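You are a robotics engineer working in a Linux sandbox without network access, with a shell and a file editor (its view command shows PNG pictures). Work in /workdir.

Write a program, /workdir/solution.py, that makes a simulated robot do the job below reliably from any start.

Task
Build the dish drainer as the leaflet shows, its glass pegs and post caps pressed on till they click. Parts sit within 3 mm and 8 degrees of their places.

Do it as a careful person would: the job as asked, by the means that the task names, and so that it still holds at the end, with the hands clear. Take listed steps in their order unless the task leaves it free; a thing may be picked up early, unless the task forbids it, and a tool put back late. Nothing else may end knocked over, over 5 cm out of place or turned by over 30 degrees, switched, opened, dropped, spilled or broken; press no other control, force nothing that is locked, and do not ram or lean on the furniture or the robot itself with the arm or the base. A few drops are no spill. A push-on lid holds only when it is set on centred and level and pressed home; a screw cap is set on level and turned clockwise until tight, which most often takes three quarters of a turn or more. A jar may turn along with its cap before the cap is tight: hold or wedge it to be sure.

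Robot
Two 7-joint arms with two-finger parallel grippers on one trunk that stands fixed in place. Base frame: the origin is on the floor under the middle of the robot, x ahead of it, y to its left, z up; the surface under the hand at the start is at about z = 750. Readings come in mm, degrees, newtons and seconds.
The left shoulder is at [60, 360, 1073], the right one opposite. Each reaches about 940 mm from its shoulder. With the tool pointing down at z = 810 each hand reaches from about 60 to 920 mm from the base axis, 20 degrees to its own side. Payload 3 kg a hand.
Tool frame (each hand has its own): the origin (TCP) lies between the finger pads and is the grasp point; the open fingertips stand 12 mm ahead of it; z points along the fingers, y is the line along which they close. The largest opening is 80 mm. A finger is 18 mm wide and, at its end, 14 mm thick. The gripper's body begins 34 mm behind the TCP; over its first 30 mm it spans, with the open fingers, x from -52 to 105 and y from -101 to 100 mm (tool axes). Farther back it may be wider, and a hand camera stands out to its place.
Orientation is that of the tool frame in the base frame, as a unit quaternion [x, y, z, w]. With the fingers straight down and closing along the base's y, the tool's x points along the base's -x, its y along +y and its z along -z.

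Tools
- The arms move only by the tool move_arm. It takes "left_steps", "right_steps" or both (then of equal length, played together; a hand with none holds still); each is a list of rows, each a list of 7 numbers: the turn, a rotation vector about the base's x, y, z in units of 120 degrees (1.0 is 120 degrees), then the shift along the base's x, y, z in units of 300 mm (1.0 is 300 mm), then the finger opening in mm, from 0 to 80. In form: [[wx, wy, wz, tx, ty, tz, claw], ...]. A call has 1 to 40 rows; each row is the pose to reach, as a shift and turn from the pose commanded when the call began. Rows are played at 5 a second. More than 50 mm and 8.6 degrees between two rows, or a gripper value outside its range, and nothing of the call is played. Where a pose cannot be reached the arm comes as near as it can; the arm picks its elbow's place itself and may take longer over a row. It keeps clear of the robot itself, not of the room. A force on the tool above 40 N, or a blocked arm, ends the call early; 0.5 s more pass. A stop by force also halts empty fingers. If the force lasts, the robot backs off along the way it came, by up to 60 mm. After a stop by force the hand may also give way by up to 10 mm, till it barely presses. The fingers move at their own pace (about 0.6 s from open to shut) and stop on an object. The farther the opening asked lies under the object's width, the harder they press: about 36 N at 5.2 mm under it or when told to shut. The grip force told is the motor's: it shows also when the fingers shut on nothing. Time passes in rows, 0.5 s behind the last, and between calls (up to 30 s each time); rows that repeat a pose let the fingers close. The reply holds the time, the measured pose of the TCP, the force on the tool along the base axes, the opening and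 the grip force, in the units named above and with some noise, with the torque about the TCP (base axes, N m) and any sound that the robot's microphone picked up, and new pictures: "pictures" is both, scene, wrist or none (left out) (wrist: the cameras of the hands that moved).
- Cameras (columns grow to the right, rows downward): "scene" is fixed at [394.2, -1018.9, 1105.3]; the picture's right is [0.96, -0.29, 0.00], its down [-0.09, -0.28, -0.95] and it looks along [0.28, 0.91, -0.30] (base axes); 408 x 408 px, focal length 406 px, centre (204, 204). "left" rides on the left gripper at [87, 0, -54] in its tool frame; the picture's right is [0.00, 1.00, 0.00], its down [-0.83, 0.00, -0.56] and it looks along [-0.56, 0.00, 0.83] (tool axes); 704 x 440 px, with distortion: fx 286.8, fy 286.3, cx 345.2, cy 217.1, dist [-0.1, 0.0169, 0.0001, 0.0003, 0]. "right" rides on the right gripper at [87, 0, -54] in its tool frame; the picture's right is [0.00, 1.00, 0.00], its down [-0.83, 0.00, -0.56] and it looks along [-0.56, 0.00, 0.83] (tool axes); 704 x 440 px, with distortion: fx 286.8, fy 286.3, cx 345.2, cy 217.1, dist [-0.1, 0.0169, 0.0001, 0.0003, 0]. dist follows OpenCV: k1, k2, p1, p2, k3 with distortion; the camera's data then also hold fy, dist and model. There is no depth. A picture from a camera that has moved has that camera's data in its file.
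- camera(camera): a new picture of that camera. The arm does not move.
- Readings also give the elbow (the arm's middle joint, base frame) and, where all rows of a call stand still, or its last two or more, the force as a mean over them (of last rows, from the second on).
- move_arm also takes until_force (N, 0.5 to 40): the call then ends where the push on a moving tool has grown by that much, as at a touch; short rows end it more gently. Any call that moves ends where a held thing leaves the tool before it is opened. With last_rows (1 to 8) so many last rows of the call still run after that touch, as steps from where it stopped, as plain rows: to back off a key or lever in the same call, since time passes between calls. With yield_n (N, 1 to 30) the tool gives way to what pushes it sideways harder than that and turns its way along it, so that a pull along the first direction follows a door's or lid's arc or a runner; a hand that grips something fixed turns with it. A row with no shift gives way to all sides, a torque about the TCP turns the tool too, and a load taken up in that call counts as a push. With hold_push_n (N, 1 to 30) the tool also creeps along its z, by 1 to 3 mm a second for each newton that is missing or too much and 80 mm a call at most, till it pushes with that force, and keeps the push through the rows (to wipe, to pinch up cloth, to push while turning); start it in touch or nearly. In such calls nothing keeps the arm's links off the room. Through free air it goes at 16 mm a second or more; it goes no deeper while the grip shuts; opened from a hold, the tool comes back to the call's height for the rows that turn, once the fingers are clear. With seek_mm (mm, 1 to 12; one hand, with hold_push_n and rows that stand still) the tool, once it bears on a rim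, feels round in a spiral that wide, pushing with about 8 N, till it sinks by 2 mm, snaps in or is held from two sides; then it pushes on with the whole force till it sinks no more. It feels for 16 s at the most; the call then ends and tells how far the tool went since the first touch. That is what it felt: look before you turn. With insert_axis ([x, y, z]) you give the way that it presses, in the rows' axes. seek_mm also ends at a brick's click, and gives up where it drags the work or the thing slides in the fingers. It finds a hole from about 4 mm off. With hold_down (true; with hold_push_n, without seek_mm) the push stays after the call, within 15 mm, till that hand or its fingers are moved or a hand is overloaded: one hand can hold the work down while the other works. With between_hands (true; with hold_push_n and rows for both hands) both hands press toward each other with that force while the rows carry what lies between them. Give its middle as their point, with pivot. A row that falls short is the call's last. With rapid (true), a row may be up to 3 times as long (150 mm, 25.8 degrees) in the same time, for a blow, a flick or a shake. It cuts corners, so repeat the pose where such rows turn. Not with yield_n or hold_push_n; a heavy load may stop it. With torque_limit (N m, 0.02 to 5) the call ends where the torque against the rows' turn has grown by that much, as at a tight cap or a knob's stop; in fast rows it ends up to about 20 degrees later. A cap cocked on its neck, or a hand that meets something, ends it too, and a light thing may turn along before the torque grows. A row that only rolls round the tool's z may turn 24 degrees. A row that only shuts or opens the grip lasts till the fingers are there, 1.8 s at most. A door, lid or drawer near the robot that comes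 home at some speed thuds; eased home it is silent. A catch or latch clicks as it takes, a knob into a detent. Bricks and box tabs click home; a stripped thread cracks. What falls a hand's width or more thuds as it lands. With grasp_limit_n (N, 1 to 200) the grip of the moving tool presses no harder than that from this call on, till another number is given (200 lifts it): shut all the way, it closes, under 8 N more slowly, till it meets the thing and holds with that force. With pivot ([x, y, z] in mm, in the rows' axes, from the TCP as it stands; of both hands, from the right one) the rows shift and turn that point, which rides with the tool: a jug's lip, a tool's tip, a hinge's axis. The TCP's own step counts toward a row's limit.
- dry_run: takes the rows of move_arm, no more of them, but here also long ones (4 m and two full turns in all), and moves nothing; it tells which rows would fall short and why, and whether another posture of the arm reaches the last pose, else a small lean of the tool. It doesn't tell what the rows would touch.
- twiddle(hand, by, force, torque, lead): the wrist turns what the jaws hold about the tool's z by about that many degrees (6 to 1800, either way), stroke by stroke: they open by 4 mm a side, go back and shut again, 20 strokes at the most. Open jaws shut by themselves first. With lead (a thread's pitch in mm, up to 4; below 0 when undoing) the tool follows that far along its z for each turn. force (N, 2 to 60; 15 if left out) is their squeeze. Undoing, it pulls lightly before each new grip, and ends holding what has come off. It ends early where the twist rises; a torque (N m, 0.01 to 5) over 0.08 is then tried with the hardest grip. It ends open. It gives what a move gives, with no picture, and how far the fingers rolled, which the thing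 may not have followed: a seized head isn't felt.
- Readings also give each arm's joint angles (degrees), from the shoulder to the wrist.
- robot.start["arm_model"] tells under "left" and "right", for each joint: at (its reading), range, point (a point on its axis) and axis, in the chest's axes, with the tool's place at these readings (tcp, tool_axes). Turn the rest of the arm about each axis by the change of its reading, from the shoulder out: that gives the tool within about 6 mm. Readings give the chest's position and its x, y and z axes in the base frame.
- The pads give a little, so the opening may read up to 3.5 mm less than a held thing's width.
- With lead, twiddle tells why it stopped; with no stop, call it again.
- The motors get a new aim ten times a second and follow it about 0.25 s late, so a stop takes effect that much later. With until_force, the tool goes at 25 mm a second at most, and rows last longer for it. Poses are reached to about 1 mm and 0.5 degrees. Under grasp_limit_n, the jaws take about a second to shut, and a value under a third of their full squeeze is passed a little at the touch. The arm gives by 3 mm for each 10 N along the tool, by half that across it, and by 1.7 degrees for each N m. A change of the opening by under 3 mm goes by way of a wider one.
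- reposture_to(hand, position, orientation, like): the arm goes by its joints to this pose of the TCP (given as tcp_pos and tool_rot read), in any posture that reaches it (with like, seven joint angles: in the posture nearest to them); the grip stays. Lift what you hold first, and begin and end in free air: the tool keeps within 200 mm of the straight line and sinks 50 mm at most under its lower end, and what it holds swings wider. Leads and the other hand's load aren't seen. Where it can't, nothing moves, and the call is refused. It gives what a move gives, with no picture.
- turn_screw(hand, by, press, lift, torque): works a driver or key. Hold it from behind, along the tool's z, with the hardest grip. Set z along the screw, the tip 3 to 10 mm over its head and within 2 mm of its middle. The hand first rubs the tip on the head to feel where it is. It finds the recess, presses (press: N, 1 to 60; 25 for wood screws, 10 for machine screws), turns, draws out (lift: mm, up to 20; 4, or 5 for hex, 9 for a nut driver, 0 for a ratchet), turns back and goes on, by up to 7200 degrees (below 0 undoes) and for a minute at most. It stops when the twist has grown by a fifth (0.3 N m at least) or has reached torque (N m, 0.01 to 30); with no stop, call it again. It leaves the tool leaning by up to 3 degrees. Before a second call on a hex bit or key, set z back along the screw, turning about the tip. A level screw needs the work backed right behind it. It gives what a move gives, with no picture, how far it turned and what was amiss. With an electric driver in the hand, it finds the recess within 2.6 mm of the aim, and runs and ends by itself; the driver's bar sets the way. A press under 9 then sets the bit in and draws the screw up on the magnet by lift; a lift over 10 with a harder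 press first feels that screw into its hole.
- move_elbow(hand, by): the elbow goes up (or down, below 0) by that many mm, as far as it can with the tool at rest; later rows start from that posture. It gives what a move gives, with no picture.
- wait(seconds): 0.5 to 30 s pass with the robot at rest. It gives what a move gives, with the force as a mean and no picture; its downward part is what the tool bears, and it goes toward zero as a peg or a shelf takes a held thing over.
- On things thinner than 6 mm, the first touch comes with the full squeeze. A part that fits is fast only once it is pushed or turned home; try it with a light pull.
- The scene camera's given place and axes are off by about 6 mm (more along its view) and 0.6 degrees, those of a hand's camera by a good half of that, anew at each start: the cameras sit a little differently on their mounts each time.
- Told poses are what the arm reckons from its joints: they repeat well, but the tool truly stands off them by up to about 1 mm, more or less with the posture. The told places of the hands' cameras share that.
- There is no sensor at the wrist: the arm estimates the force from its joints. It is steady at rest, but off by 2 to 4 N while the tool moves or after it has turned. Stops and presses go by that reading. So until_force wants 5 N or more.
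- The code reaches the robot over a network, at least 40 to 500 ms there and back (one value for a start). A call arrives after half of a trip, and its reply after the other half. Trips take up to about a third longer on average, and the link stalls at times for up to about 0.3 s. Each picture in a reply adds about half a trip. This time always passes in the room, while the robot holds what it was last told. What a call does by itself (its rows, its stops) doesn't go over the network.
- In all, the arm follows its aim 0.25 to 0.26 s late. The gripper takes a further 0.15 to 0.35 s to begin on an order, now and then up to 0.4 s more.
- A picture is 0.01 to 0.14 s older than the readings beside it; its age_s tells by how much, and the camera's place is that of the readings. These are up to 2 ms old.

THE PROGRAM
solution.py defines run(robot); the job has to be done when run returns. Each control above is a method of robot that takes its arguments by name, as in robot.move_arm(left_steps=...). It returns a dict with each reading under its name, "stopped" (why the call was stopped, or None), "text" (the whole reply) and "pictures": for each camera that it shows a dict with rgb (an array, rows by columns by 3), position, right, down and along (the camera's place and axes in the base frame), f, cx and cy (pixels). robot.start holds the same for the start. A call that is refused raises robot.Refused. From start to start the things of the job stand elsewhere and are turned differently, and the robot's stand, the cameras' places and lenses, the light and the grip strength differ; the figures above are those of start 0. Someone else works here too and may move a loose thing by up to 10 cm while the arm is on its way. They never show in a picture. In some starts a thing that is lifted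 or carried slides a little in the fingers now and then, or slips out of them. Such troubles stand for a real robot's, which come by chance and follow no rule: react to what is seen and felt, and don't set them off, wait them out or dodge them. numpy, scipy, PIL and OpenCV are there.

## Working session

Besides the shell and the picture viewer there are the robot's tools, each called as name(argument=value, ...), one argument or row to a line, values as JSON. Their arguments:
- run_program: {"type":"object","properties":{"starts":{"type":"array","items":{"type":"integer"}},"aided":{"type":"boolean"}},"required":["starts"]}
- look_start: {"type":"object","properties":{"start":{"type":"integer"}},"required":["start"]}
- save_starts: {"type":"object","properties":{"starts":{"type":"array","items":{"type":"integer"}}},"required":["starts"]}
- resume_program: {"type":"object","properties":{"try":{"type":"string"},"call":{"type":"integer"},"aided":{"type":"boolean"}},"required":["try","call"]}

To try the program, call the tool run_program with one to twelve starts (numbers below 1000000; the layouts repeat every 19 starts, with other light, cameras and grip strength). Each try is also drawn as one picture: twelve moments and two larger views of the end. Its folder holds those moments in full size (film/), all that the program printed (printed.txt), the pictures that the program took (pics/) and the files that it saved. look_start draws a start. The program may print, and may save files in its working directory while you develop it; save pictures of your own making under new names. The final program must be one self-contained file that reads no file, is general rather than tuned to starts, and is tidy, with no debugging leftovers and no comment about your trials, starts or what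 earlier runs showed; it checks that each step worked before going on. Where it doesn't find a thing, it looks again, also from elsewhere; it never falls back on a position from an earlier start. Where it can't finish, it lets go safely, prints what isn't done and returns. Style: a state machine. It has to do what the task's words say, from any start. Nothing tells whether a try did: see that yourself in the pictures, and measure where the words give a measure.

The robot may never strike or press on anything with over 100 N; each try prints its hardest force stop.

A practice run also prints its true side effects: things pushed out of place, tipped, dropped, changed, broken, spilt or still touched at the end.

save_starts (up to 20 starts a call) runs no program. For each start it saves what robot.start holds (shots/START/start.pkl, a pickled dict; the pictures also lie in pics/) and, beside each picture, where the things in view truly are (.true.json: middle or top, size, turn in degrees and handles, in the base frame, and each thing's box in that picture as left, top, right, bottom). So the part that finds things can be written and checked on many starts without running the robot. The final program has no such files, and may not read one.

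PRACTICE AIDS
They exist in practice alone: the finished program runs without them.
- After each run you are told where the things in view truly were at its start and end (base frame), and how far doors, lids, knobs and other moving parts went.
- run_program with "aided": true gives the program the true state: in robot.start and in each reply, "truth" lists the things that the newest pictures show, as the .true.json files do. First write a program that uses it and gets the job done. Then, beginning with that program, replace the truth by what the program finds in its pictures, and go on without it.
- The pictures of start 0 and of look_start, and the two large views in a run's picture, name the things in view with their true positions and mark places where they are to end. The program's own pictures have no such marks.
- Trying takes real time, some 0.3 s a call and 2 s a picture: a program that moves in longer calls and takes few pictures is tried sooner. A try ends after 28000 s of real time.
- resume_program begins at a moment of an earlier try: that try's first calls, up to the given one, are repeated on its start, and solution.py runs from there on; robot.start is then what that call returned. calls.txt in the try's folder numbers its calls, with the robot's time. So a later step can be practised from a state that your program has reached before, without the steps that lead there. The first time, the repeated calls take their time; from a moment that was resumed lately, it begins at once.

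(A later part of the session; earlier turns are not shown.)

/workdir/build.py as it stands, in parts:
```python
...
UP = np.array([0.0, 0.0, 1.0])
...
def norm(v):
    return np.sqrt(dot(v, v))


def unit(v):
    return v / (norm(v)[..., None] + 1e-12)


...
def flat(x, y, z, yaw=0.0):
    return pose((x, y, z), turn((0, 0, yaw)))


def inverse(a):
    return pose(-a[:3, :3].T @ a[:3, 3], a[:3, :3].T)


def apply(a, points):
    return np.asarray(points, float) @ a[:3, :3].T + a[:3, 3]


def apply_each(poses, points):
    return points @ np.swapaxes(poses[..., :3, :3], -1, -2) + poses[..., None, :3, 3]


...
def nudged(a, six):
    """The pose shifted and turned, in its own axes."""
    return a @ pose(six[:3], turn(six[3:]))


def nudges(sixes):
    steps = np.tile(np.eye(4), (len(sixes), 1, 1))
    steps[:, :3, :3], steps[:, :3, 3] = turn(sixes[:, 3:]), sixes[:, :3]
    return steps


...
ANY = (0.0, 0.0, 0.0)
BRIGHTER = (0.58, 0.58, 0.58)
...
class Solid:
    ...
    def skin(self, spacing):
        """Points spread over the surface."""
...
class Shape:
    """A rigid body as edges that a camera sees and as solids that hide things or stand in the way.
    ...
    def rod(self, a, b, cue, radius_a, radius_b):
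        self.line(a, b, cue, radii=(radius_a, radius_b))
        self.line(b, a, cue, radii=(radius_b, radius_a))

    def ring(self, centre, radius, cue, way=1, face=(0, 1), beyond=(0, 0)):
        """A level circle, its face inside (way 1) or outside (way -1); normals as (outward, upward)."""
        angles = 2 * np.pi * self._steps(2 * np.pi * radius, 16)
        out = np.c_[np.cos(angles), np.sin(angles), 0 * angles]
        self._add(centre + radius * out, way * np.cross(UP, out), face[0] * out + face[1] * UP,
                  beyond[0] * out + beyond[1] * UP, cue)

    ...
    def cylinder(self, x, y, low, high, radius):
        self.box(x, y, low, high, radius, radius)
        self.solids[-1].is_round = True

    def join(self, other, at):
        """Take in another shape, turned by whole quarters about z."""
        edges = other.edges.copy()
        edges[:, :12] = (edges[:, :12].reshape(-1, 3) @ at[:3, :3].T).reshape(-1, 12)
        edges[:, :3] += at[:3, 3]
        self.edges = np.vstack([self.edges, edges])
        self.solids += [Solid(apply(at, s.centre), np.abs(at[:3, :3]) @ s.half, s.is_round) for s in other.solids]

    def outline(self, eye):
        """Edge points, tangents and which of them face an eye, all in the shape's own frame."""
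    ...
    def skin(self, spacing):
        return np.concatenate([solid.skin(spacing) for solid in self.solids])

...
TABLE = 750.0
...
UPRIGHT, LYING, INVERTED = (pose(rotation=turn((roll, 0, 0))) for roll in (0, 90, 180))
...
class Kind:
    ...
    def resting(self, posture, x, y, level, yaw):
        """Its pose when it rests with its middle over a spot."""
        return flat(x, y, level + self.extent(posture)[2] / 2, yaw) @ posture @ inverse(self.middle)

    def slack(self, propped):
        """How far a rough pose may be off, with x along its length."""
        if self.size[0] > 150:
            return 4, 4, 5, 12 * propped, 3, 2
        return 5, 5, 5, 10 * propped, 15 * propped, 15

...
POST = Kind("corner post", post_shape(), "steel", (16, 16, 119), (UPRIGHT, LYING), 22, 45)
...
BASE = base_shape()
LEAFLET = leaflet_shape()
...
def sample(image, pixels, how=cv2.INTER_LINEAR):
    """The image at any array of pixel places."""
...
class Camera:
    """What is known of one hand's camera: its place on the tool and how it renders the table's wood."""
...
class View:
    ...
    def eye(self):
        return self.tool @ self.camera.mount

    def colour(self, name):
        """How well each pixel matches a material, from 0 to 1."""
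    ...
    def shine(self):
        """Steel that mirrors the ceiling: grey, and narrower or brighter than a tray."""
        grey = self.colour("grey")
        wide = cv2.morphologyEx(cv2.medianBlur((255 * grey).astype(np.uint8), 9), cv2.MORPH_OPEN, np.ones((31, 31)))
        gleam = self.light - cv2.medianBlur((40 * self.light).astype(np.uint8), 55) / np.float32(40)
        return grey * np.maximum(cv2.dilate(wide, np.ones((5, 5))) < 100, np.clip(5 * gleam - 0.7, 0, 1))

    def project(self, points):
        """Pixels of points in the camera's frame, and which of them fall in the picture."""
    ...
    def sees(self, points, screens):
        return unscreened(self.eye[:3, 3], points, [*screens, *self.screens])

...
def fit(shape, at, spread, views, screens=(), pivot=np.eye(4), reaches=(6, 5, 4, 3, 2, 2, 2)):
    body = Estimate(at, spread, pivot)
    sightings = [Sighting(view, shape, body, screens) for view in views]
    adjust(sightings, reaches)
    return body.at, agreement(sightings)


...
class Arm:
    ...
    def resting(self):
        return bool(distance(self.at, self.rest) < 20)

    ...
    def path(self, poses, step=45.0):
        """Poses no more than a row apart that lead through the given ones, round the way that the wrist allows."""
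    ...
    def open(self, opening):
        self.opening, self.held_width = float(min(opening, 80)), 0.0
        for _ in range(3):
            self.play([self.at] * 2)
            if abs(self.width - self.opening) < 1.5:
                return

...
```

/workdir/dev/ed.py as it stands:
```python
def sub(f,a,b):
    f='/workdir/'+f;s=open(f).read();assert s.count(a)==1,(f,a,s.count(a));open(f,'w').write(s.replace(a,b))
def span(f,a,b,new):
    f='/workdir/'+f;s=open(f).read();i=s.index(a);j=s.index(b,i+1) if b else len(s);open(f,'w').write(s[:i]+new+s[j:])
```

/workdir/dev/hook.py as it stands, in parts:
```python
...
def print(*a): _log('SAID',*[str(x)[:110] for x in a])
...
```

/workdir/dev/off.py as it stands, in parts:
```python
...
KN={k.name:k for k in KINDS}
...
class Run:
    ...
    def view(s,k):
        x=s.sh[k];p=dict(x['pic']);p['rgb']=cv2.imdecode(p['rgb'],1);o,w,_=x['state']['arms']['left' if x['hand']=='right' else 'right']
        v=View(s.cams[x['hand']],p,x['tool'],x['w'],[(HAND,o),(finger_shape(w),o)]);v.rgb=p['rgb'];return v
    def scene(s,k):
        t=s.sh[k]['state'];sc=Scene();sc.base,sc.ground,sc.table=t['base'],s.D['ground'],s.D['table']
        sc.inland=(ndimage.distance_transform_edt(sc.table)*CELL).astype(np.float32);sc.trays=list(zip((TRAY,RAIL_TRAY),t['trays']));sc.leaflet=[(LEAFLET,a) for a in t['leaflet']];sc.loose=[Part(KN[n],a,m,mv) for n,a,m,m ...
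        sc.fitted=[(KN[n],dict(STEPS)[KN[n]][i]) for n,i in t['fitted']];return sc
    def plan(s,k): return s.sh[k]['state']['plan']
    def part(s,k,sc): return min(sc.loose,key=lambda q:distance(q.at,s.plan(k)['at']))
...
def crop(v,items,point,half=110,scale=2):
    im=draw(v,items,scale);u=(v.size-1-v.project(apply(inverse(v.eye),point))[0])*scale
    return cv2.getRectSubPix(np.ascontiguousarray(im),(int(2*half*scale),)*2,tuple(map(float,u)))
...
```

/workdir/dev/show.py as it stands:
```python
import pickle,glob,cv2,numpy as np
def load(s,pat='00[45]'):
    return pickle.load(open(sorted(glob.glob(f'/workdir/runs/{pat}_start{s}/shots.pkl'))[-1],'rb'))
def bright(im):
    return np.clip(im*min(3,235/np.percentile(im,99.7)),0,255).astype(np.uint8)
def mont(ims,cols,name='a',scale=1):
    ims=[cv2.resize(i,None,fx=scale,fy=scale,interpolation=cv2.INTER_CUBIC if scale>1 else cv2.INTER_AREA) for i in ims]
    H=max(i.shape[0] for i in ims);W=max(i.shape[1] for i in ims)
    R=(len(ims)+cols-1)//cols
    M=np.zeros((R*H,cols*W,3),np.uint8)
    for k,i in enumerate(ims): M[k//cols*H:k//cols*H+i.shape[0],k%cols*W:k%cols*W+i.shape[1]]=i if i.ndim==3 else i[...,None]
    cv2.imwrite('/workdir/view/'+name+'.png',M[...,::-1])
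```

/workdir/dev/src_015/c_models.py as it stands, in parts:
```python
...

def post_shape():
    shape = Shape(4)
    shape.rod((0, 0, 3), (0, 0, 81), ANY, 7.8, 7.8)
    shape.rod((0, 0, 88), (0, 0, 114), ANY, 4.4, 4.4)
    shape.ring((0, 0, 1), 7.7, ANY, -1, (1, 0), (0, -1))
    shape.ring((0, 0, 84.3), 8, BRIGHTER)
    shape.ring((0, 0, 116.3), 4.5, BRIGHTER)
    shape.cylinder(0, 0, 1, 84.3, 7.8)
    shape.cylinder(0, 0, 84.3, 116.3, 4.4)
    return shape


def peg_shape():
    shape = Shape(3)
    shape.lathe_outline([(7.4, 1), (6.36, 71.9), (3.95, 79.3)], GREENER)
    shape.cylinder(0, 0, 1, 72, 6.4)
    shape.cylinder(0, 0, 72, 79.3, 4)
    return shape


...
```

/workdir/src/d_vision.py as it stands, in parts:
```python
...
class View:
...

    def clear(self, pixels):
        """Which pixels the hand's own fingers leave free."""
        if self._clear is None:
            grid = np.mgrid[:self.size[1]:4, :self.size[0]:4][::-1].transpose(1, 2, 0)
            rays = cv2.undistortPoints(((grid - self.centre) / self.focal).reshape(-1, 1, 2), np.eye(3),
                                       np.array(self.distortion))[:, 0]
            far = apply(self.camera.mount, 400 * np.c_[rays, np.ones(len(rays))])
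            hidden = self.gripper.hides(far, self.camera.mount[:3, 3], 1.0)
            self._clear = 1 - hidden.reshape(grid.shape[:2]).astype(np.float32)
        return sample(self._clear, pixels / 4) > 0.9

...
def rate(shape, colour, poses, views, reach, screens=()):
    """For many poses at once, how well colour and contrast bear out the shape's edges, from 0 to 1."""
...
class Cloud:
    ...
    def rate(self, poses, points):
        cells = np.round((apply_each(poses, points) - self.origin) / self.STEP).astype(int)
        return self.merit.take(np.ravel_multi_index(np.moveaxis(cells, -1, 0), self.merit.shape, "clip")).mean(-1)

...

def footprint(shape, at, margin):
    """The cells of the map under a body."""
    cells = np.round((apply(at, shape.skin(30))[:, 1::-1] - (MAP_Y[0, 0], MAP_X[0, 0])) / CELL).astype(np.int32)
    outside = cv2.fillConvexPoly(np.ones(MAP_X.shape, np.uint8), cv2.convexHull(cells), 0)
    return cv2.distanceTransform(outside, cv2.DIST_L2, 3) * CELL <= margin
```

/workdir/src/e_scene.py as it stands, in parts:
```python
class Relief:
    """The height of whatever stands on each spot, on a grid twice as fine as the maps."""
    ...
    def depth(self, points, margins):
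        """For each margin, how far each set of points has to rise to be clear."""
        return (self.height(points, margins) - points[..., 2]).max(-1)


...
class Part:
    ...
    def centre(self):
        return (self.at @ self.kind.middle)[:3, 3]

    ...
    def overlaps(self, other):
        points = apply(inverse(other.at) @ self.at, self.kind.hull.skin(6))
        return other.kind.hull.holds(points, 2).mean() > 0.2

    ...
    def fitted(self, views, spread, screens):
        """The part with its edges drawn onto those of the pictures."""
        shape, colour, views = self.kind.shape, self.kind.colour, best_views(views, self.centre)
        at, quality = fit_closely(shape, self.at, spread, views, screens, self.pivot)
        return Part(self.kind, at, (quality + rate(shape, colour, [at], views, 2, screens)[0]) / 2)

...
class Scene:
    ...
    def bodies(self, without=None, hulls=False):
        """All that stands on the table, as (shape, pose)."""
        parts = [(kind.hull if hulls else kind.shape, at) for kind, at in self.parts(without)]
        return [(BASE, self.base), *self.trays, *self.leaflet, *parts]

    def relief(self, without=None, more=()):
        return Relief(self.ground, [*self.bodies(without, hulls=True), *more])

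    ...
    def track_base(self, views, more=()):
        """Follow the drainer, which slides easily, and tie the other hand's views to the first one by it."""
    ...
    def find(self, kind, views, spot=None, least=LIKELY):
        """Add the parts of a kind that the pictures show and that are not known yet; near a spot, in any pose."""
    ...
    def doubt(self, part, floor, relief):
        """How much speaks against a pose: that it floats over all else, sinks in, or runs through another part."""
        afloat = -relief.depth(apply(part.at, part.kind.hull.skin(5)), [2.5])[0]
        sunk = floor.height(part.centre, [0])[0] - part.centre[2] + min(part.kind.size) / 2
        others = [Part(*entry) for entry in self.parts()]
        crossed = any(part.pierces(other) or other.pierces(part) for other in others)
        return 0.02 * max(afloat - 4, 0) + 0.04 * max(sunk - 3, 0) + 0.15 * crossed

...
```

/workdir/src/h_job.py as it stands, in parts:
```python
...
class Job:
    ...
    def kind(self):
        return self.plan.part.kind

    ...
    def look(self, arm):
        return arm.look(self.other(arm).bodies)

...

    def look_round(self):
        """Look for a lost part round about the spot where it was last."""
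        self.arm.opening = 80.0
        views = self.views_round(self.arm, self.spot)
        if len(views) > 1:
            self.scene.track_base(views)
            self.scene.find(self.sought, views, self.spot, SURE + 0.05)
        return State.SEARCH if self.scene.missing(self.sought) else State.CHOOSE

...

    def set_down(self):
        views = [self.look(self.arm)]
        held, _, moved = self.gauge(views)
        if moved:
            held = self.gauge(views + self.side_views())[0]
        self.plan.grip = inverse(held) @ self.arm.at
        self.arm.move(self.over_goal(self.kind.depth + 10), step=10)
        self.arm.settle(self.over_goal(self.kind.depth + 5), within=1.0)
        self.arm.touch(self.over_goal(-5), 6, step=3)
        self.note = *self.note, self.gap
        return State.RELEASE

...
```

```bash
cd /workdir/dev && export OMP_NUM_THREADS=1 && cat > t.py <<'E'
from off import *
R=Run('015_start106');ims=[]
for k in (396,400,401,402,406,407,408,419,421,431,451,467):
    p=R.plan(k);kind=KN[p['kind']];c=Part(kind,p['at']).centre
    if k==431:c=np.array([677,472,766])
    ims.append(crop(R.view(k),[],c,100,1.3))
mont(ims,4)
E
python t.py
```

```text
(no output)
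```

View /workdir/view/a.png

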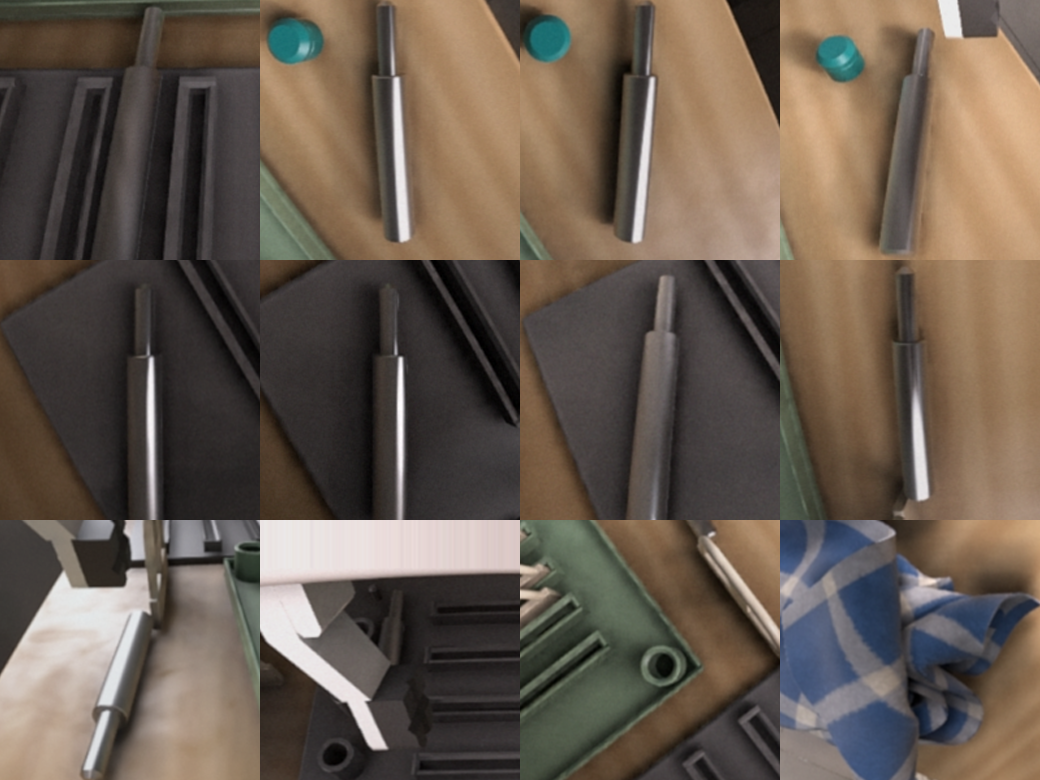

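```bash
cd /workdir/dev && export OMP_NUM_THREADS=1 && cat > mkcases.py <<'E'
# labelled look-round cases -> cache/cases/*.pkl
from off import *
os.makedirs('cache/cases',exist_ok=True)
for d in sorted(glob.glob(f'../runs/{sys.argv[1]}_*')):
    n=os.path.basename(d)
    try:R=Run(n)
    except Exception as e:continue
    tags=[x['tag'] for x in R.sh];last=None
    for k in range(1,len(tags)):
        if tags[k]=='look_round' and tags[k-1]!='look_round':
            e=k
            while e<len(tags) and tags[e]=='look_round':e+=1
            st=R.sh[k]['state'];kind=KN[st.get('sought') or R.plan(k)['kind']];sc=R.scene(k);vs=[R.view(i) for i in range(k,e)]
            if len(vs)<2:continue
            sc.track_base(vs);spot=st.get('spot')
            if spot is None:spot=np.r_[np.mean([v.eye[:2,3] for v in vs],0)+(45,0),800]
            cands=[]
            for i in range(e,len(tags)):
                p=R.plan(i)
                if p and tags[i] in('grasp',) and p['kind']==kind.name and not any(Part(kind,p['at']).overlaps(q) for q in sc.loose):
                    cands.append(Part(kind,p['at']).fitted(vs,(3,3,3,3,3,3),sc.bodies()))
                    if len(cands)>3 or tags[min(i+1,len(tags)-1)] in('align','set_down'):break
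            t=max(cands,key=lambda p:p.merit,default=None)
            first=tags[k-1]!='inspect' or tags[k-3:k].count('grasp')
            if not first:continue
            print(n[4:].replace('start',''),k,kind.name[-4:],len(vs),spot[:2].round(),t and (t.centre.round().astype(int).tolist(),round(t.tilt),round(float(t.merit),2)),end=' | ')
            pickle.dump(dict(D=dict(R.D,shots=R.sh[k:e]+R.sh[-1:]),kind=kind.name,spot=spot,true=t and t.at),open(f'cache/cases/{n[:3]}_{n[9:]}_{k}.pkl','wb'))
E
python mkcases.py 015; python mkcases.py 014
```

```text
100 26 hoop 4 [571. 213.] ([594, 194, 788], 46, 0.78) | 100 47 hoop 4 [597. 199.] ([594, 195, 788], 47, 0.8) | 100 68 hoop 4 [597. 199.] ([594, 195, 788], 48, 0.8) | 100 89 hoop 4 [597. 200.] ([594, 196, 788], 50, 0.8) | 100 107 hoop 4 [597. 200.] ([594, 208, 773], 108, 0.86) | 100 115 hoop 3 [781. 428.] ([859, 515, 753], 90, 0.88) | 101 38 hoop 4 [602. 200.] ([536, 189, 752], 90, 0.14) | 101 137  peg 4 [659.  28.] ([638, -32, 795], 53, 0.91) | 101 196 rail 4 [ 596. -272.] ([595, -271, 772], 1, 0.92) | 101 224  cap 4 [ 707. -302.] ([718, -300, 767], 0, 0.84) | 102 39 hoop 4 [585. 290.] ([588, 269, 804], 8, 0.81) | 102 51  peg 4 [632. 169.] ([626, 171, 840], 92, 0.83) | 102 74  cup 4 [737. 212.] ([772, 156, 794], 0, 0.94) | 102 91 post 4 [535.  93.] ([470, 152, 758], 89, 0.8) | 103 11 hoop 4 [654. 189.] None | 103 40  peg 4 [712. 465.] ([737, 480, 797], 0, 0.84) | 103 67 post 4 [696. 395.] ([797, 362, 766], 90, 0.92) | 103 116 rail 4 [ 682. -196.] ([689, -136, 764], 0, 0.92) | 104 25 hoop 4 [528. 213.] ([608, 236, 765], 97, 0.15) | 104 53 hoop 3 [714.  57.] ([792, -21, 752], 90, 0.83) | 104 83  peg 4 [721. 414.] ([741, 436, 797], 1, 0.82) | 104 100 post 4 [638. 290.] ([689, -364, 756], 152, 0.0) | 104 146 post 4 [ 654.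 -353.] ([590, -187, 782], 106, 0.54) | 104 208 post 4 [ 537. -138.] ([590, -186, 780], 104, 0.46) | 105 15 hoop 4 [553. 103.] ([569, 89, 786], 0, 0.76) | 105 52  peg 4 [596.  33.] ([585, -9, 800], 0, 0.88) | 105 132  cap 4 [ 530. -506.] ([525, -505, 758], 0, 0.79) | 106 16 rail 4 [650. -69.] ([655, -62, 773], 1, 0.86) | 106 51 hoop 4 [675. 238.] ([681, 239, 796], 0, 0.76) | 106 132 hoop 4 [685. 191.] ([682, 171, 797], 5, 0.69) | 106 183 hoop 4 [672. 183.] ([684, 171, 797], 5, 0.7) | 106 195 hoop 4 [672. 180.] ([684, 174, 796], 1, 0.72) | 106 215 hoop 4 [672. 183.] ([684, 173, 797], 0, 0.75) | 106 241  peg 4 [678. 193.] ([685, 266, 779], 85, 0.86) | 106 271  peg 4 [ 682. -208.] ([694, -204, 782], 91, 0.86) | 106 308  peg 4 [ 683. -208.] None | 106 371  cup 4 [535.  90.] ([467, -22, 775], 89, 0.81) | 106 392 post 4 [622. 407.] ([651, 355, 766], 90, 0.77) | 106 415 post 4 [543. 161.] ([677, 472, 768], 86, 0.25) | 106 431 post 4 [586. 454.] ([677, 472, 766], 89, 0.88) | 106 456 post 4 [607. 267.] ([524, 161, 757], 90, 0.84) | 106 463 post 4 [523. 174.] ([902, -352, 754], 136, 0.35) | 106 475 post 2 [ 758. -299.] ([831, -373, 821], 126, 0.37) | 106 482 post 2 [ 777. -359.] ([853, -373, 811], 169, 0.35) | 106 492 post 4 [ 766. -336.] ([853, -366, 801], 166, 0.31) | 106 509 post 3 [ 780. -319.] ([852, -366, 801], 167, 0.34) | 106 517 post 3 [ 787. -331.] ([853, -366, 801], 167, 0.33) | 106 525 post 3 [ 777. -317.] ([787, -323, 809], 112, 0.26) | 106 546 post 4 [ 743. -302.] None | 107 59  peg 4 [706. 363.] ([686, 287, 769], 106, 0.8) | 108 20 hoop 3 [545. 143.] ([591, 195, 798], 22, 0.85) | 108 79  peg 4 [608. -28.] ([611, -88, 800], 0, 0.88) | 110 34 hoop 4 [631. 103.] None | 110 128 rail 4 [ 665. -243.] ([666, -210, 770], 4, 0.91) | 110 149  cap 4 [605. -32.] None | 111 16 hoop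 4 [710. 194.] ([696, 133, 776], 90, 0.87) | 111 58  cup 4 [734. 251.] ([763, 243, 801], 0, 0.93) | 111 127  cap 2 [ 748. -176.] ([878, -130, 758], 1, 0.77) | 
```

```bash
cd /workdir/dev && export OMP_NUM_THREADS=1 && cat >> off.py <<'E'
class Case(Run):
    def __init__(s,name):
        s.f=f'/workdir/dev/cache/cases/{name}.pkl';s.c=c=pickle.load(open(s.f,'rb'));s.D=c['D'];s.sh=s.D['shots'];s.cams={h:Camera() for h in ('left','right')}
        for h,cam in s.cams.items(): cam.mount,cam.wood=s.sh[-1]['state']['cams'][h]
        s.kind,s.spot=KN[c['kind']],c['spot'];s.true=None if c['true'] is None else Part(s.kind,c['true']);s.sc=s.scene(0);s.vs=[s.view(i) for i in range(len(s.sh)-1)];s.sc.track_base(s.vs)
    def label(s,at): s.c['true']=at;pickle.dump(s.c,open(s.f,'wb'))
def ps(p): return p and f'{p.centre.round().astype(int).tolist()} t{p.tilt:.0f} {p.merit:.2f}'.replace(', ',',')
E
cd cache/cases; rm 015_100_{47,68,89}.pkl 015_104_{146,208}.pkl 015_106_{183,195,308,475,482,492,509,517,525,546}.pkl; cd ../..
cat > t.py <<'E'
from off import *
ims=[]
for n in '101_38 103_11 104_25 104_100 106_415 106_463 110_34 110_149'.split():
    C=Case('015_'+n);C.sc.find(C.kind,C.vs,C.spot,.57);b=sorted(C.sc.tried,key=lambda p:-p.merit)[:2];print(n,*map(ps,b))
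    ims+=[crop(C.vs[i],[(C.kind.shape,b[0].at)],C.spot*[1,1,0]+[0,0,770],130,1) for i in(0,3)]
mont(ims,4)
E
python t.py
```

```text
101_38 [603,193,771] t86 0.85 [603,192,771] t86 0.85
103_11 [646,151,796] t0 0.79 [646,151,796] t0 0.79
104_25 [568,221,766] t104 0.85 [568,221,766] t104 0.85
104_100 [704,-93,756] t90 0.73 [684,359,769] t116 0.63
106_415 [525,164,759] t87 0.60 [523,155,754] t109 0.60
106_463 [616,-237,771] t92 0.67 [539,127,757] t92 0.66
110_34 [614,24,790] t40 0.81 [614,24,790] t39 0.81
110_149 [860,-406,760] t0 0.63 [612,-30,772] t83 0.58
```

View /workdir/view/a.png

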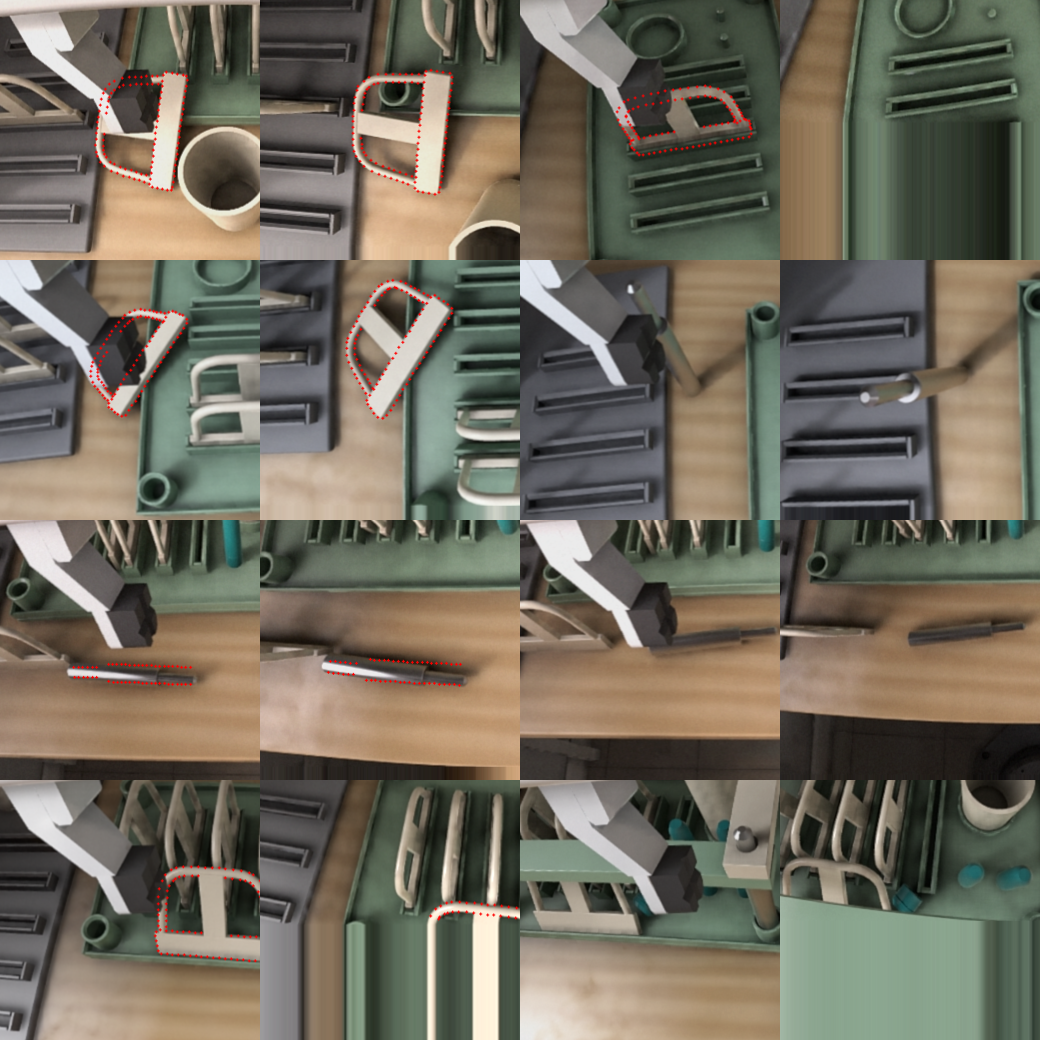

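```bash
cd /workdir/dev && export OMP_NUM_THREADS=1 && python -c "
import cv2;print(cv2.__version__,cv2.createLineSegmentDetector())" && cat > e.py <<'E'
from ed import *
sub('src/d_vision.py','''    def clear(self, pixels):''','''    def rays(self, pixels):
        """The directions in the camera's frame in which pixels look."""
        plane = cv2.undistortPoints(((pixels - self.centre) / self.focal).reshape(-1, 1, 2), np.eye(3),
                                    np.array(self.distortion))[:, 0]
        return unit(np.c_[plane, np.ones(len(plane))]).reshape(*pixels.shape[:-1], 3)

    def lines(self):
        """The long straight edges in the picture, each as the directions of its two ends in the base frame."""
        detector = cv2.createLineSegmentDetector(quant=1.0)
        images = (150 * self.tone[..., 1] + 185, 300 * (self.chroma[..., 0] - self.chroma[..., 1]) / 2 + 90)
        ends = np.concatenate([detector.detect(image.clip(0, 255).astype(np.uint8))[0] for image in images])
        ends = ends.reshape(-1, 2, 2)
        return self.rays(ends[(norm(ends[:, 0] - ends[:, 1]) > 18) & self.clear(ends.mean(1))]) @ self.eye[:3, :3].T

    def clear(self, pixels):''')
span('src/d_vision.py','''            rays = cv2.undistortPoints(((grid''','''            hidden = self''','''            far = apply(self.camera.mount, 400 * self.rays(grid).reshape(-1, 3))
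''')
sub('src/d_vision.py','''def footprint(''','''def rods(views, radius, longest):
    """The two ends of every rod whose sides could make a straight edge in each of two views."""
    found, lines = [], {view: view.lines() for view in views}
    for first, second in itertools.permutations(views, 2):
        rays, others, eye = lines[first], lines[second], second.eye[:3, 3]
        normals, planes = (unit(np.cross(ends[:, 0], ends[:, 1])) for ends in (rays, others))
        for side, other_side in itertools.product((-radius, radius), repeat=2):
            origins = first.eye[:3, 3] + side * normals
            ranges = ((eye - origins) @ planes.T + other_side)[..., None] / (np.einsum("aei,bi->abe", rays, planes) + 1e-9)
            ends = origins[:, None, None] + ranges[..., None] * rays[:, None]
            lengths, middles = norm(ends[:, :, 0] - ends[:, :, 1]), unit(ends.mean(2) - eye)
            matched = norm(middles - unit(others.sum(1))) < 0.4 * norm(others[:, 0] - others[:, 1])
            found.append(ends[matched & (lengths > 0.4 * longest) & (lengths < longest)])
    return np.concatenate(found)


def footprint(''')
E
python e.py; cat > t.py <<'E'
from off import *
from multiprocessing import Pool
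BAR=Shape(7);BAR.rod((0,0,-35),(0,0,35),ANY,7.8,7.8)
def post_poses(sc,views,spot,count):
    ends=rods(views,7.8,95);n0=len(ends)
    ends=ends[(norm((ends.mean(1)-spot)[:,:2])<220)&(ends[...,2].max(1)<TABLE+150)]
    rel=Relief(sc.ground,sc.bodies())
    ends=ends[rel.depth(np.linspace(ends[:,0],ends[:,1],7,axis=1)[:,1:-1],[0])[0]<-4]
    z=unit(ends[:,1]-ends[:,0]);x=unit(np.cross(z,[.3,.5,.1]));P=np.tile(np.eye(4),(len(z),1,1));P[:,:3,:]=np.stack([x,np.cross(z,x),z,ends.mean(1)],-1)
    r=np.array([rate(BAR,None,[flat(*spot),*P],[v],2)[1:] for v in views]).mean(0);P=P[np.argsort(-r)];n1=len(P)
    out=[]
    while len(P) and len(out)<count:
        out.append(P[0]);P=P[(norm(np.cross(P[:,:3,3]-P[0,:3,3],P[0,:3,2]))>6)|(np.abs(P[:,:3,2]@P[0,:3,2])<.98)|(norm(P[:,:3,3]-P[0,:3,3])>50)]
    res=[];scr=sc.bodies()
    for at in out:
        L=[nudged(at,(0,0,a,f,0,0))@inverse(POST.middle) for a in sorted(range(-50,51,2),key=abs) for f in(0,180)]
        at=L[rate(POST.shape,None,L,views,2,scr).argmax()]
        res.append(Part(POST,at).fitted(views,POST.slack(True),scr))
    return res,n0,n1
def one(n):
    C=Case(n);t0=time.time();res,n0,n1=post_poses(C.sc,C.vs,C.spot,15);o=np.argsort([-p.merit for p in res])
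    return f'{n} {ps(C.true)} n{n0},{n1} {time.time()-t0:.0f}s: '+' | '.join(f'#{i} {ps(res[i])}' for i in o[:3])
N=[os.path.basename(f)[:-4] for f in sorted(glob.glob('cache/cases/*')) if pickle.load(open(f,'rb'))['kind']=='corner post']
print(*Pool(2).map(one,N),sep='\n')
E
python t.py
```

```text
4.12.0 < cv2.LineSegmentDetector 0x7f7a24d58c10>
015_102_91 [470,152,758] t89 0.00 n35975,8491 3s: #4 [469,152,758] t90 0.80 | #0 [472,151,753] t90 0.67 | #1 [483,147,759] t93 0.67
015_103_67 [797,362,766] t90 0.00 n15892,1929 2s: #10 [767,364,765] t90 0.75 | #2 [620,369,773] t102 0.68 | #0 [577,397,776] t84 0.65
015_104_100 [689,-364,756] t152 0.00 n25094,4227 3s: #10 [648,259,768] t180 0.59 | #4 [682,358,780] t90 0.55 | #7 [642,333,779] t90 0.55
015_106_392 [651,355,766] t90 0.00 n23411,8270 3s: #0 [689,223,774] t89 0.79 | #3 [688,217,768] t89 0.74 | #2 [691,247,800] t87 0.72
015_106_415 [677,472,768] t86 0.00 n25876,6964 3s: #13 [659,375,790] t89 0.82 | #9 [680,223,776] t90 0.73 | #10 [687,193,782] t77 0.70
015_106_431 [677,472,766] t89 0.00 n17511,6673 2s: #1 [681,472,766] t90 0.88 | #0 [538,364,772] t89 0.75 | #9 [676,476,775] t89 0.73
015_106_456 [524,161,757] t90 0.00 n26974,9125 3s: #7 [647,177,769] t162 0.70 | #0 [629,388,788] t91 0.68 | #13 [699,123,774] t104 0.66
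015_106_463 [902,-352,754] t136 0.00 n23091,6419 3s: #2 [624,374,782] t95 0.74 | #10 [540,121,758] t88 0.73 | #3 [582,372,785] t89 0.71
```

```bash
cd /workdir/dev && export OMP_NUM_THREADS=1 && sed -i '/^def one/,$d' t.py && cp t.py pp.py && cat > t.py <<'E'
from pp import *
ims=[]
for n,i in (('106_415',13),('106_392',0),('104_100',10),('106_463',10)):
    C=Case('015_'+n);p=post_poses(C.sc,C.vs,C.spot,15)[0][i];scr=C.sc.bodies()
    print(n,rate(POST.shape,'steel',[p.at],C.vs,2,scr),[round(float(fit(POST.shape.plain,p.at,(.1,)*6,[v],scr,reaches=(2,2))[1]),2) for v in C.vs])
    ims+=[crop(v,[(POST.shape,p.at)],p.centre,85,1.5) for v in C.vs]
mont(ims,4)
E
python t.py
```

```text
106_415 [0.78] [0.82, 0.68, 0.83, 0.7]
106_392 [0.78] [0.84, 0.72, 0.69, 0.71]
104_100 [0.46] [0.6, 0.66, 0.71, 0.7]
106_463 [0.69] [0.52, 0.68, 0.91, 0.79]
```

View /workdir/view/a.png

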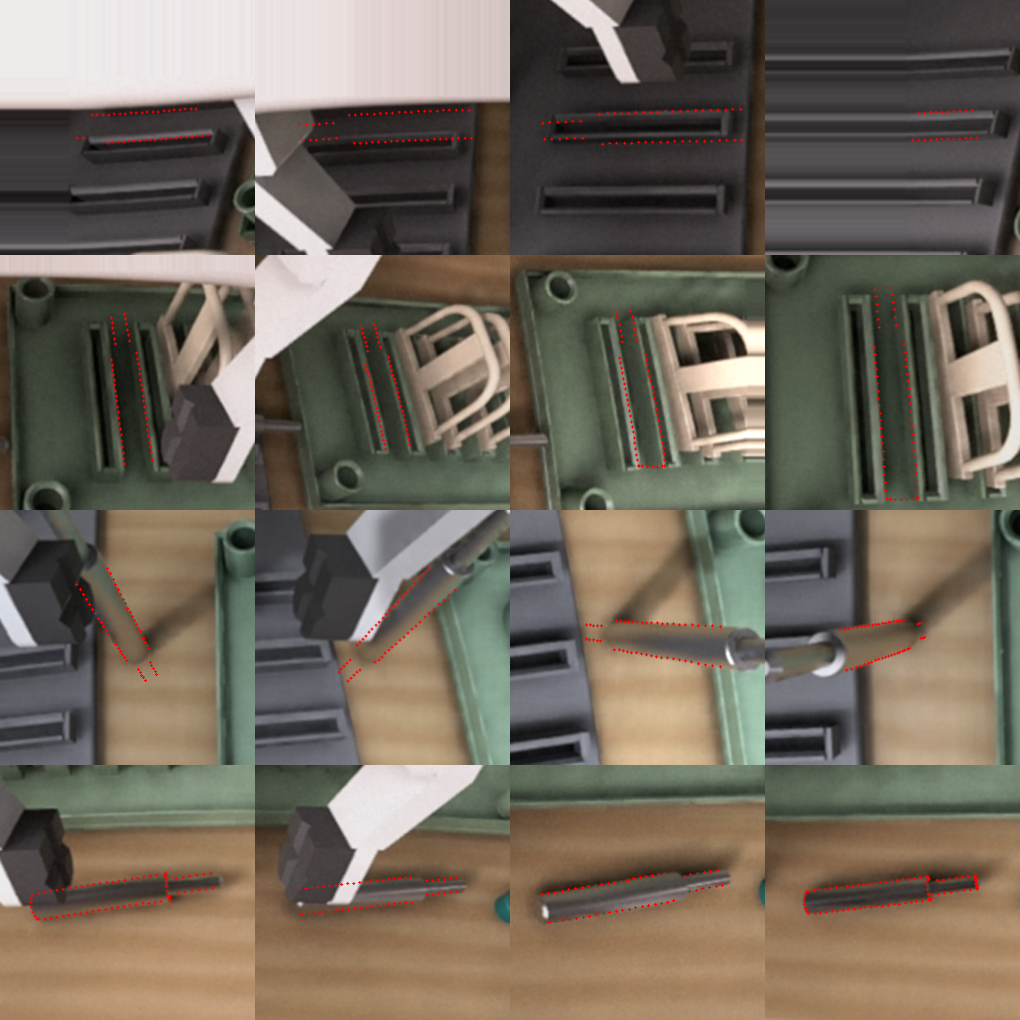

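```bash
cd /workdir/dev && export OMP_NUM_THREADS=1 && cat > e.py <<'E'
from ed import *
span('src/c_models.py','def post_shape','def peg_shape','''def post_shape():
    shape = Shape(5)
    shape.rod((0, 0, 2), (0, 0, 83), ANY, 7.8, 7.8)
    shape.spacing = 2.5
    shape.rod((0, 0, 88), (0, 0, 115), ANY, 4.4, 4.4)
    shape.ring((0, 0, 84.3), 8, BRIGHTER)
    shape.ring((0, 0, 116.3), 4.5, BRIGHTER, 1, (0.5, 1))
    shape.spacing = 1.8
    shape.ring((0, 0, 0.7), 7.6, ANY, -1, (1, 0), (0, -1))
    shape.ring((0, 0, 0.7), 7.6, ANY, 1, (0, -1), (1, 0))
    shape.ring((0, 0, 84.3), 7.9, ANY, 1, (1, 0), (0, 1))
    shape.cylinder(0, 0, 1, 84.3, 7.8)
    shape.cylinder(0, 0, 84.3, 116.3, 4.4)
    return shape


''')
E
python e.py; cat > t.py <<'E'
from pp import *
R=Run('015_start106');ims=[]
for ks in ((400,401),(402,403),(419,420)):
    vs=[R.view(k) for k in ks];sc=R.scene(ks[0]);p=R.part(ks[0],sc);sc.loose.remove(p)
    res=sorted(post_poses(sc,vs,p.centre,8)[0],key=lambda p:-p.merit);print(*map(ps,res[:3]));p=res[0]
    ims+=[crop(vs[0],[(POST.shape,p.at)],apply(p.at,(0,0,z)),40,4) for z in(8,100)]
mont(ims,3)
E
python t.py
```

```text
[520,81,759] t90 0.63 [730,27,747] t124 0.57 [685,90,781] t90 0.54
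[519,81,762] t90 0.65 [521,79,757] t86 0.60 [520,75,864] t115 0.59
[647,139,784] t162 0.67 [678,200,797] t88 0.62 [650,106,776] t89 0.61
```

View /workdir/view/a.png

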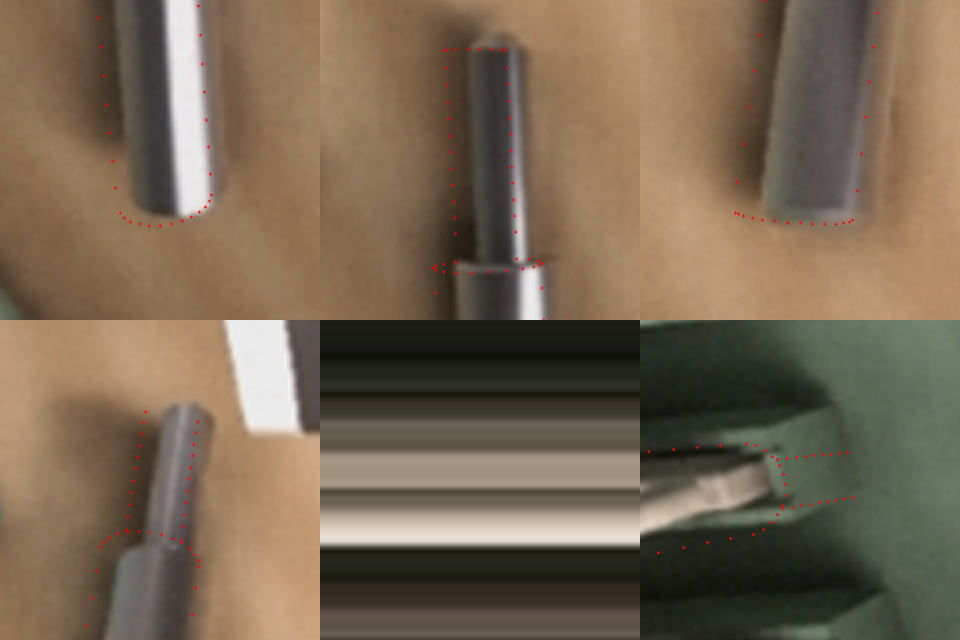

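```bash
cd /workdir/dev && export OMP_NUM_THREADS=1 && cat > t.py <<'E'
from pp import *
R=Run('015_start106');ims=[]
vs=[R.view(k) for k in (400,401)];sc=R.scene(400);p=R.part(400,sc);sc.loose.remove(p);p=max(post_poses(sc,vs,p.centre,8)[0],key=lambda p:p.merit)
at=POST.resting(LYING,*p.centre[:2],750,np.degrees(np.arctan2(p.at[1,2],p.at[0,2]))+90);pv=Part(POST,at).pivot
for k in range(400,405):
    v=R.view(k);G=np.array([(x,y,0,0,0,w) for x in range(-3,4) for y in np.arange(-8,8,.5) for w in np.arange(-4,4.1,1)]);P=at@pv@nudges(G)@inverse(pv)
    for col in (None,'steel'):
        r=rate(POST.shape,col,P,[v],2);print(k,G[r.argmax()][[0,1,5]],r.max().round(2),fit(POST.shape.plain,P[r.argmax()],(.5,.5,0,0,0,.5),[v],(),pv,(2,2))[1].round(2),end='  ')
    print();ims.append(crop(v,[(POST.shape,P[r.argmax()])],apply(at,(0,0,80)),35,3))
mont(ims,5)
E
python t.py
```

```text
400 [ 0. -2. -1.] 0.65 0.66  400 [ 0. -2. -1.] 0.62 0.66  
401 [ 0.  -1.5  0. ] 0.71 0.49  401 [ 0.  -1.5  0. ] 0.7 0.49  
402 [ 1.  -1.5 -1. ] 0.69 0.76  402 [ 1.  -1.5 -1. ] 0.67 0.76  
403 [ 1. -2. -2.] 0.75 0.65  403 [ 1.  -2.5 -1. ] 0.69 0.75  
404 [ 0. -2. -1.] 0.7 0.92  404 [ 0. -2. -1.] 0.66 0.92  
```

View /workdir/view/a.png

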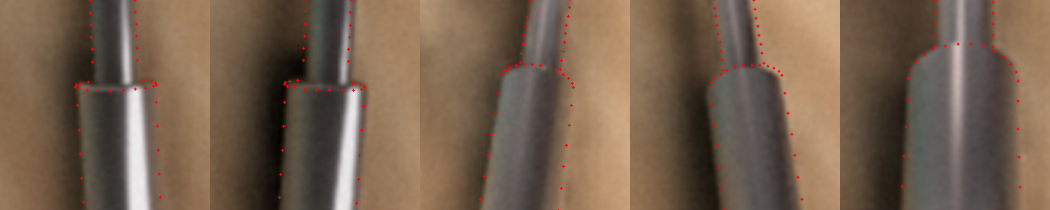

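```bash
cd /workdir/dev && export OMP_NUM_THREADS=1 && python - <<'E'
from ed import *
sub('dev/pp.py','''        at=L[rate(''','''        L=np.array(L);L=L[Relief(sc.ground,[]).depth(apply_each(L,np.outer((0,119),UP)),[0])[0]<3]
        if not len(L):continue
        at=L[rate(''')
E
cat > t.py <<'E'
from pp import *
def clutter(sc,v):
    m=np.zeros(v.light.shape,np.float32)
    for shape,at in sc.bodies():
        for s in shape.solids:
            if min(s.half[:2])>40 and shape is not LEAFLET:continue
            c,ins=v.project(apply(inverse(v.eye)@at,s.skin(20)))
            if ins.any():cv2.fillConvexPoly(m,cv2.convexHull(c.round().astype(np.int32)),1)
    return cv2.dilate(m,np.ones((5,5)))
def feats(sc,p,vs,cl):
    ax=apply(p.at,np.outer(np.linspace(4,114,24),UP));F=[];E=[]
    for v,m in zip(vs,cl):
        px,ok=v.project(apply(inverse(v.eye),ax));ok&=v.clear(px)&v.sees(ax,sc.bodies())
        F.append(np.c_[sample(np.maximum(v.colour('grey'),v.colour('cream')),px),sample(cv2.dilate(v.shine.astype(np.float32),np.ones((7,7))),px),sample(v.colour('green'),px),sample(v.colour('wood'),px)][ok])
        X=apply(p.at,POST.shape.outline(apply(inverse(p.at),v.eye[:3,3]))[0]);px,ok=v.project(apply(inverse(v.eye),X));ok&=v.clear(px);E.append(sample(m,px)[ok])
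    return np.r_[np.concatenate(F).mean(0),np.concatenate(E).mean(),sum(map(len,F))/24/len(vs),rate(POST.shape,None,[p.at],vs,4,sc.bodies())]
TR={'102_91':(470,152,758),'103_67':(797,362,766),'104_100':(648,259,809),'106_392':(651,355,766),'106_415':(524,161,758),'106_431':(677,472,766),'106_456':(524,161,758),'106_463':(540,121,758)}
def one(n):
    C=Case('015_'+n);sc=C.sc;res=post_poses(sc,C.vs,C.spot,15)[0];nr=len(res);sc2=copy.copy(sc);sc2.loose=list(sc.loose);sc2.find(POST,C.vs,C.spot);res+=sc2.tried
    floor,rel=Relief(0*sc.ground+TABLE,[(BASE,sc.base)]),sc.relief();cl=[clutter(sc,v) for v in C.vs];o=n
    for i,p in enumerate(res):p.src='rc'[i>=nr];p.merit-=sc.doubt(p,floor,rel)
    res=sorted([p for p in res if norm((p.centre-C.spot)[:2])<230],key=lambda p:-p.merit);T=[p for p in res if norm(p.centre-TR[n])<7];Ph=[p for p in res if norm(p.centre-TR[n])>45]
    for tag,p in [('T',p) for s in 'rc' for p in [q for q in T if q.src==s][:1]]+[('-',p) for p in Ph[:2]]:o+=f'\n {tag}{p.src} {ps(p)} {feats(sc,p,C.vs,cl)}'.replace('0.','.')
    return o
print('neutral shine green wood clutter vis rate4',*Pool(2).map(one,TR),sep='\n')
E
python t.py 2>&1 | grep -v -i warn
```

```text
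neutral shine green wood clutter vis rate4
102_91
 Tr [468,152,758] t90 .72 [1.   .91 .   .   .15 .89 .8 ]
 Tc [471,152,758] t89 .73 [1.   .91 .   .   .38 .9  .78]
 -c [521,153,757] t86 .59 [1.   .88 .   .   .34 .58 .71]
 -r [593,178,818] t152 .57 [.15 .08 .83 .   .7  .75 .71]
103_67
 Tr [800,362,765] t90 .82 [.99 .88 .   .   .   .75 .82]
 Tc [799,362,766] t90 .83 [1.   .89 .   .   .   .75 .83]
 -r [577,400,778] t95 .66 [1.   .65 .   .   .61 .5  .73]
 -r [619,399,782] t96 .61 [.98 .71 .   .02 .66 .5  .68]
104_100
 Tr [649,259,810] t178 .37 [.53 .43 .   .42 .18 .73 .67]
 -c [585,444,795] t154 .66 [.88 .13 .   .11 .84 .39 .77]
 -c [684,360,771] t124 .57 [1.   .37 .   .   .73 .41 .69]
106_392
 Tr [652,358,769] t87 .63 [1.   .89 .   .   .26 .86 .68]
 Tc [652,356,766] t90 .73 [1.   .9  .   .   .27 .9  .72]
 -r [688,207,776] t91 .64 [.01 .03 .99 .   .86 .93 .66]
 -r [688,217,769] t89 .64 [.   .   1.   .   .77 1.   .63]
106_415
 Tr [526,159,765] t88 .48 [.85 .88 .   .15 .21 .98 .72]
 Tc [525,159,760] t93 .67 [1.   1.   .   .   .21 .99 .73]
 -r [689,194,783] t74 .56 [.82 .01 .14 .   .82 .45 .72]
 -r [698,195,786] t87 .54 [.81 .01 .16 .01 .84 .41 .75]
106_431
 Tr [677,472,766] t90 .86 [1.   .92 .   .   .09 .77 .82]
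 Tc [677,472,766] t90 .86 [1.   .92 .   .   .09 .77 .82]
 -r [538,350,773] t89 .67 [.95 .22 .   .02 .63 .99 .77]
 -r [628,385,780] t89 .58 [.9  .45 .   .09 .55 .83 .65]
106_456
 Tc [525,163,756] t84 .54 [.9  .9  .   .1  .1  .99 .74]
 -r [645,157,812] t173 .59 [.27 .1  .63 .   .71 .77 .78]
 -r [653,183,830] t164 .59 [.87 .15 .05 .   .75 .73 .83]
106_463
 Tr [541,119,761] t92 .63 [1.   .94 .   .   .   .85 .75]
 Tc [541,120,760] t96 .69 [.97 .94 .   .   .   .84 .78]
 -r [624,373,782] t95 .62 [.99 .32 .   .01 .65 .95 .74]
 -r [542,323,809] t171 .58 [.96 .4  .   .   .56 .92 .7 ]
```

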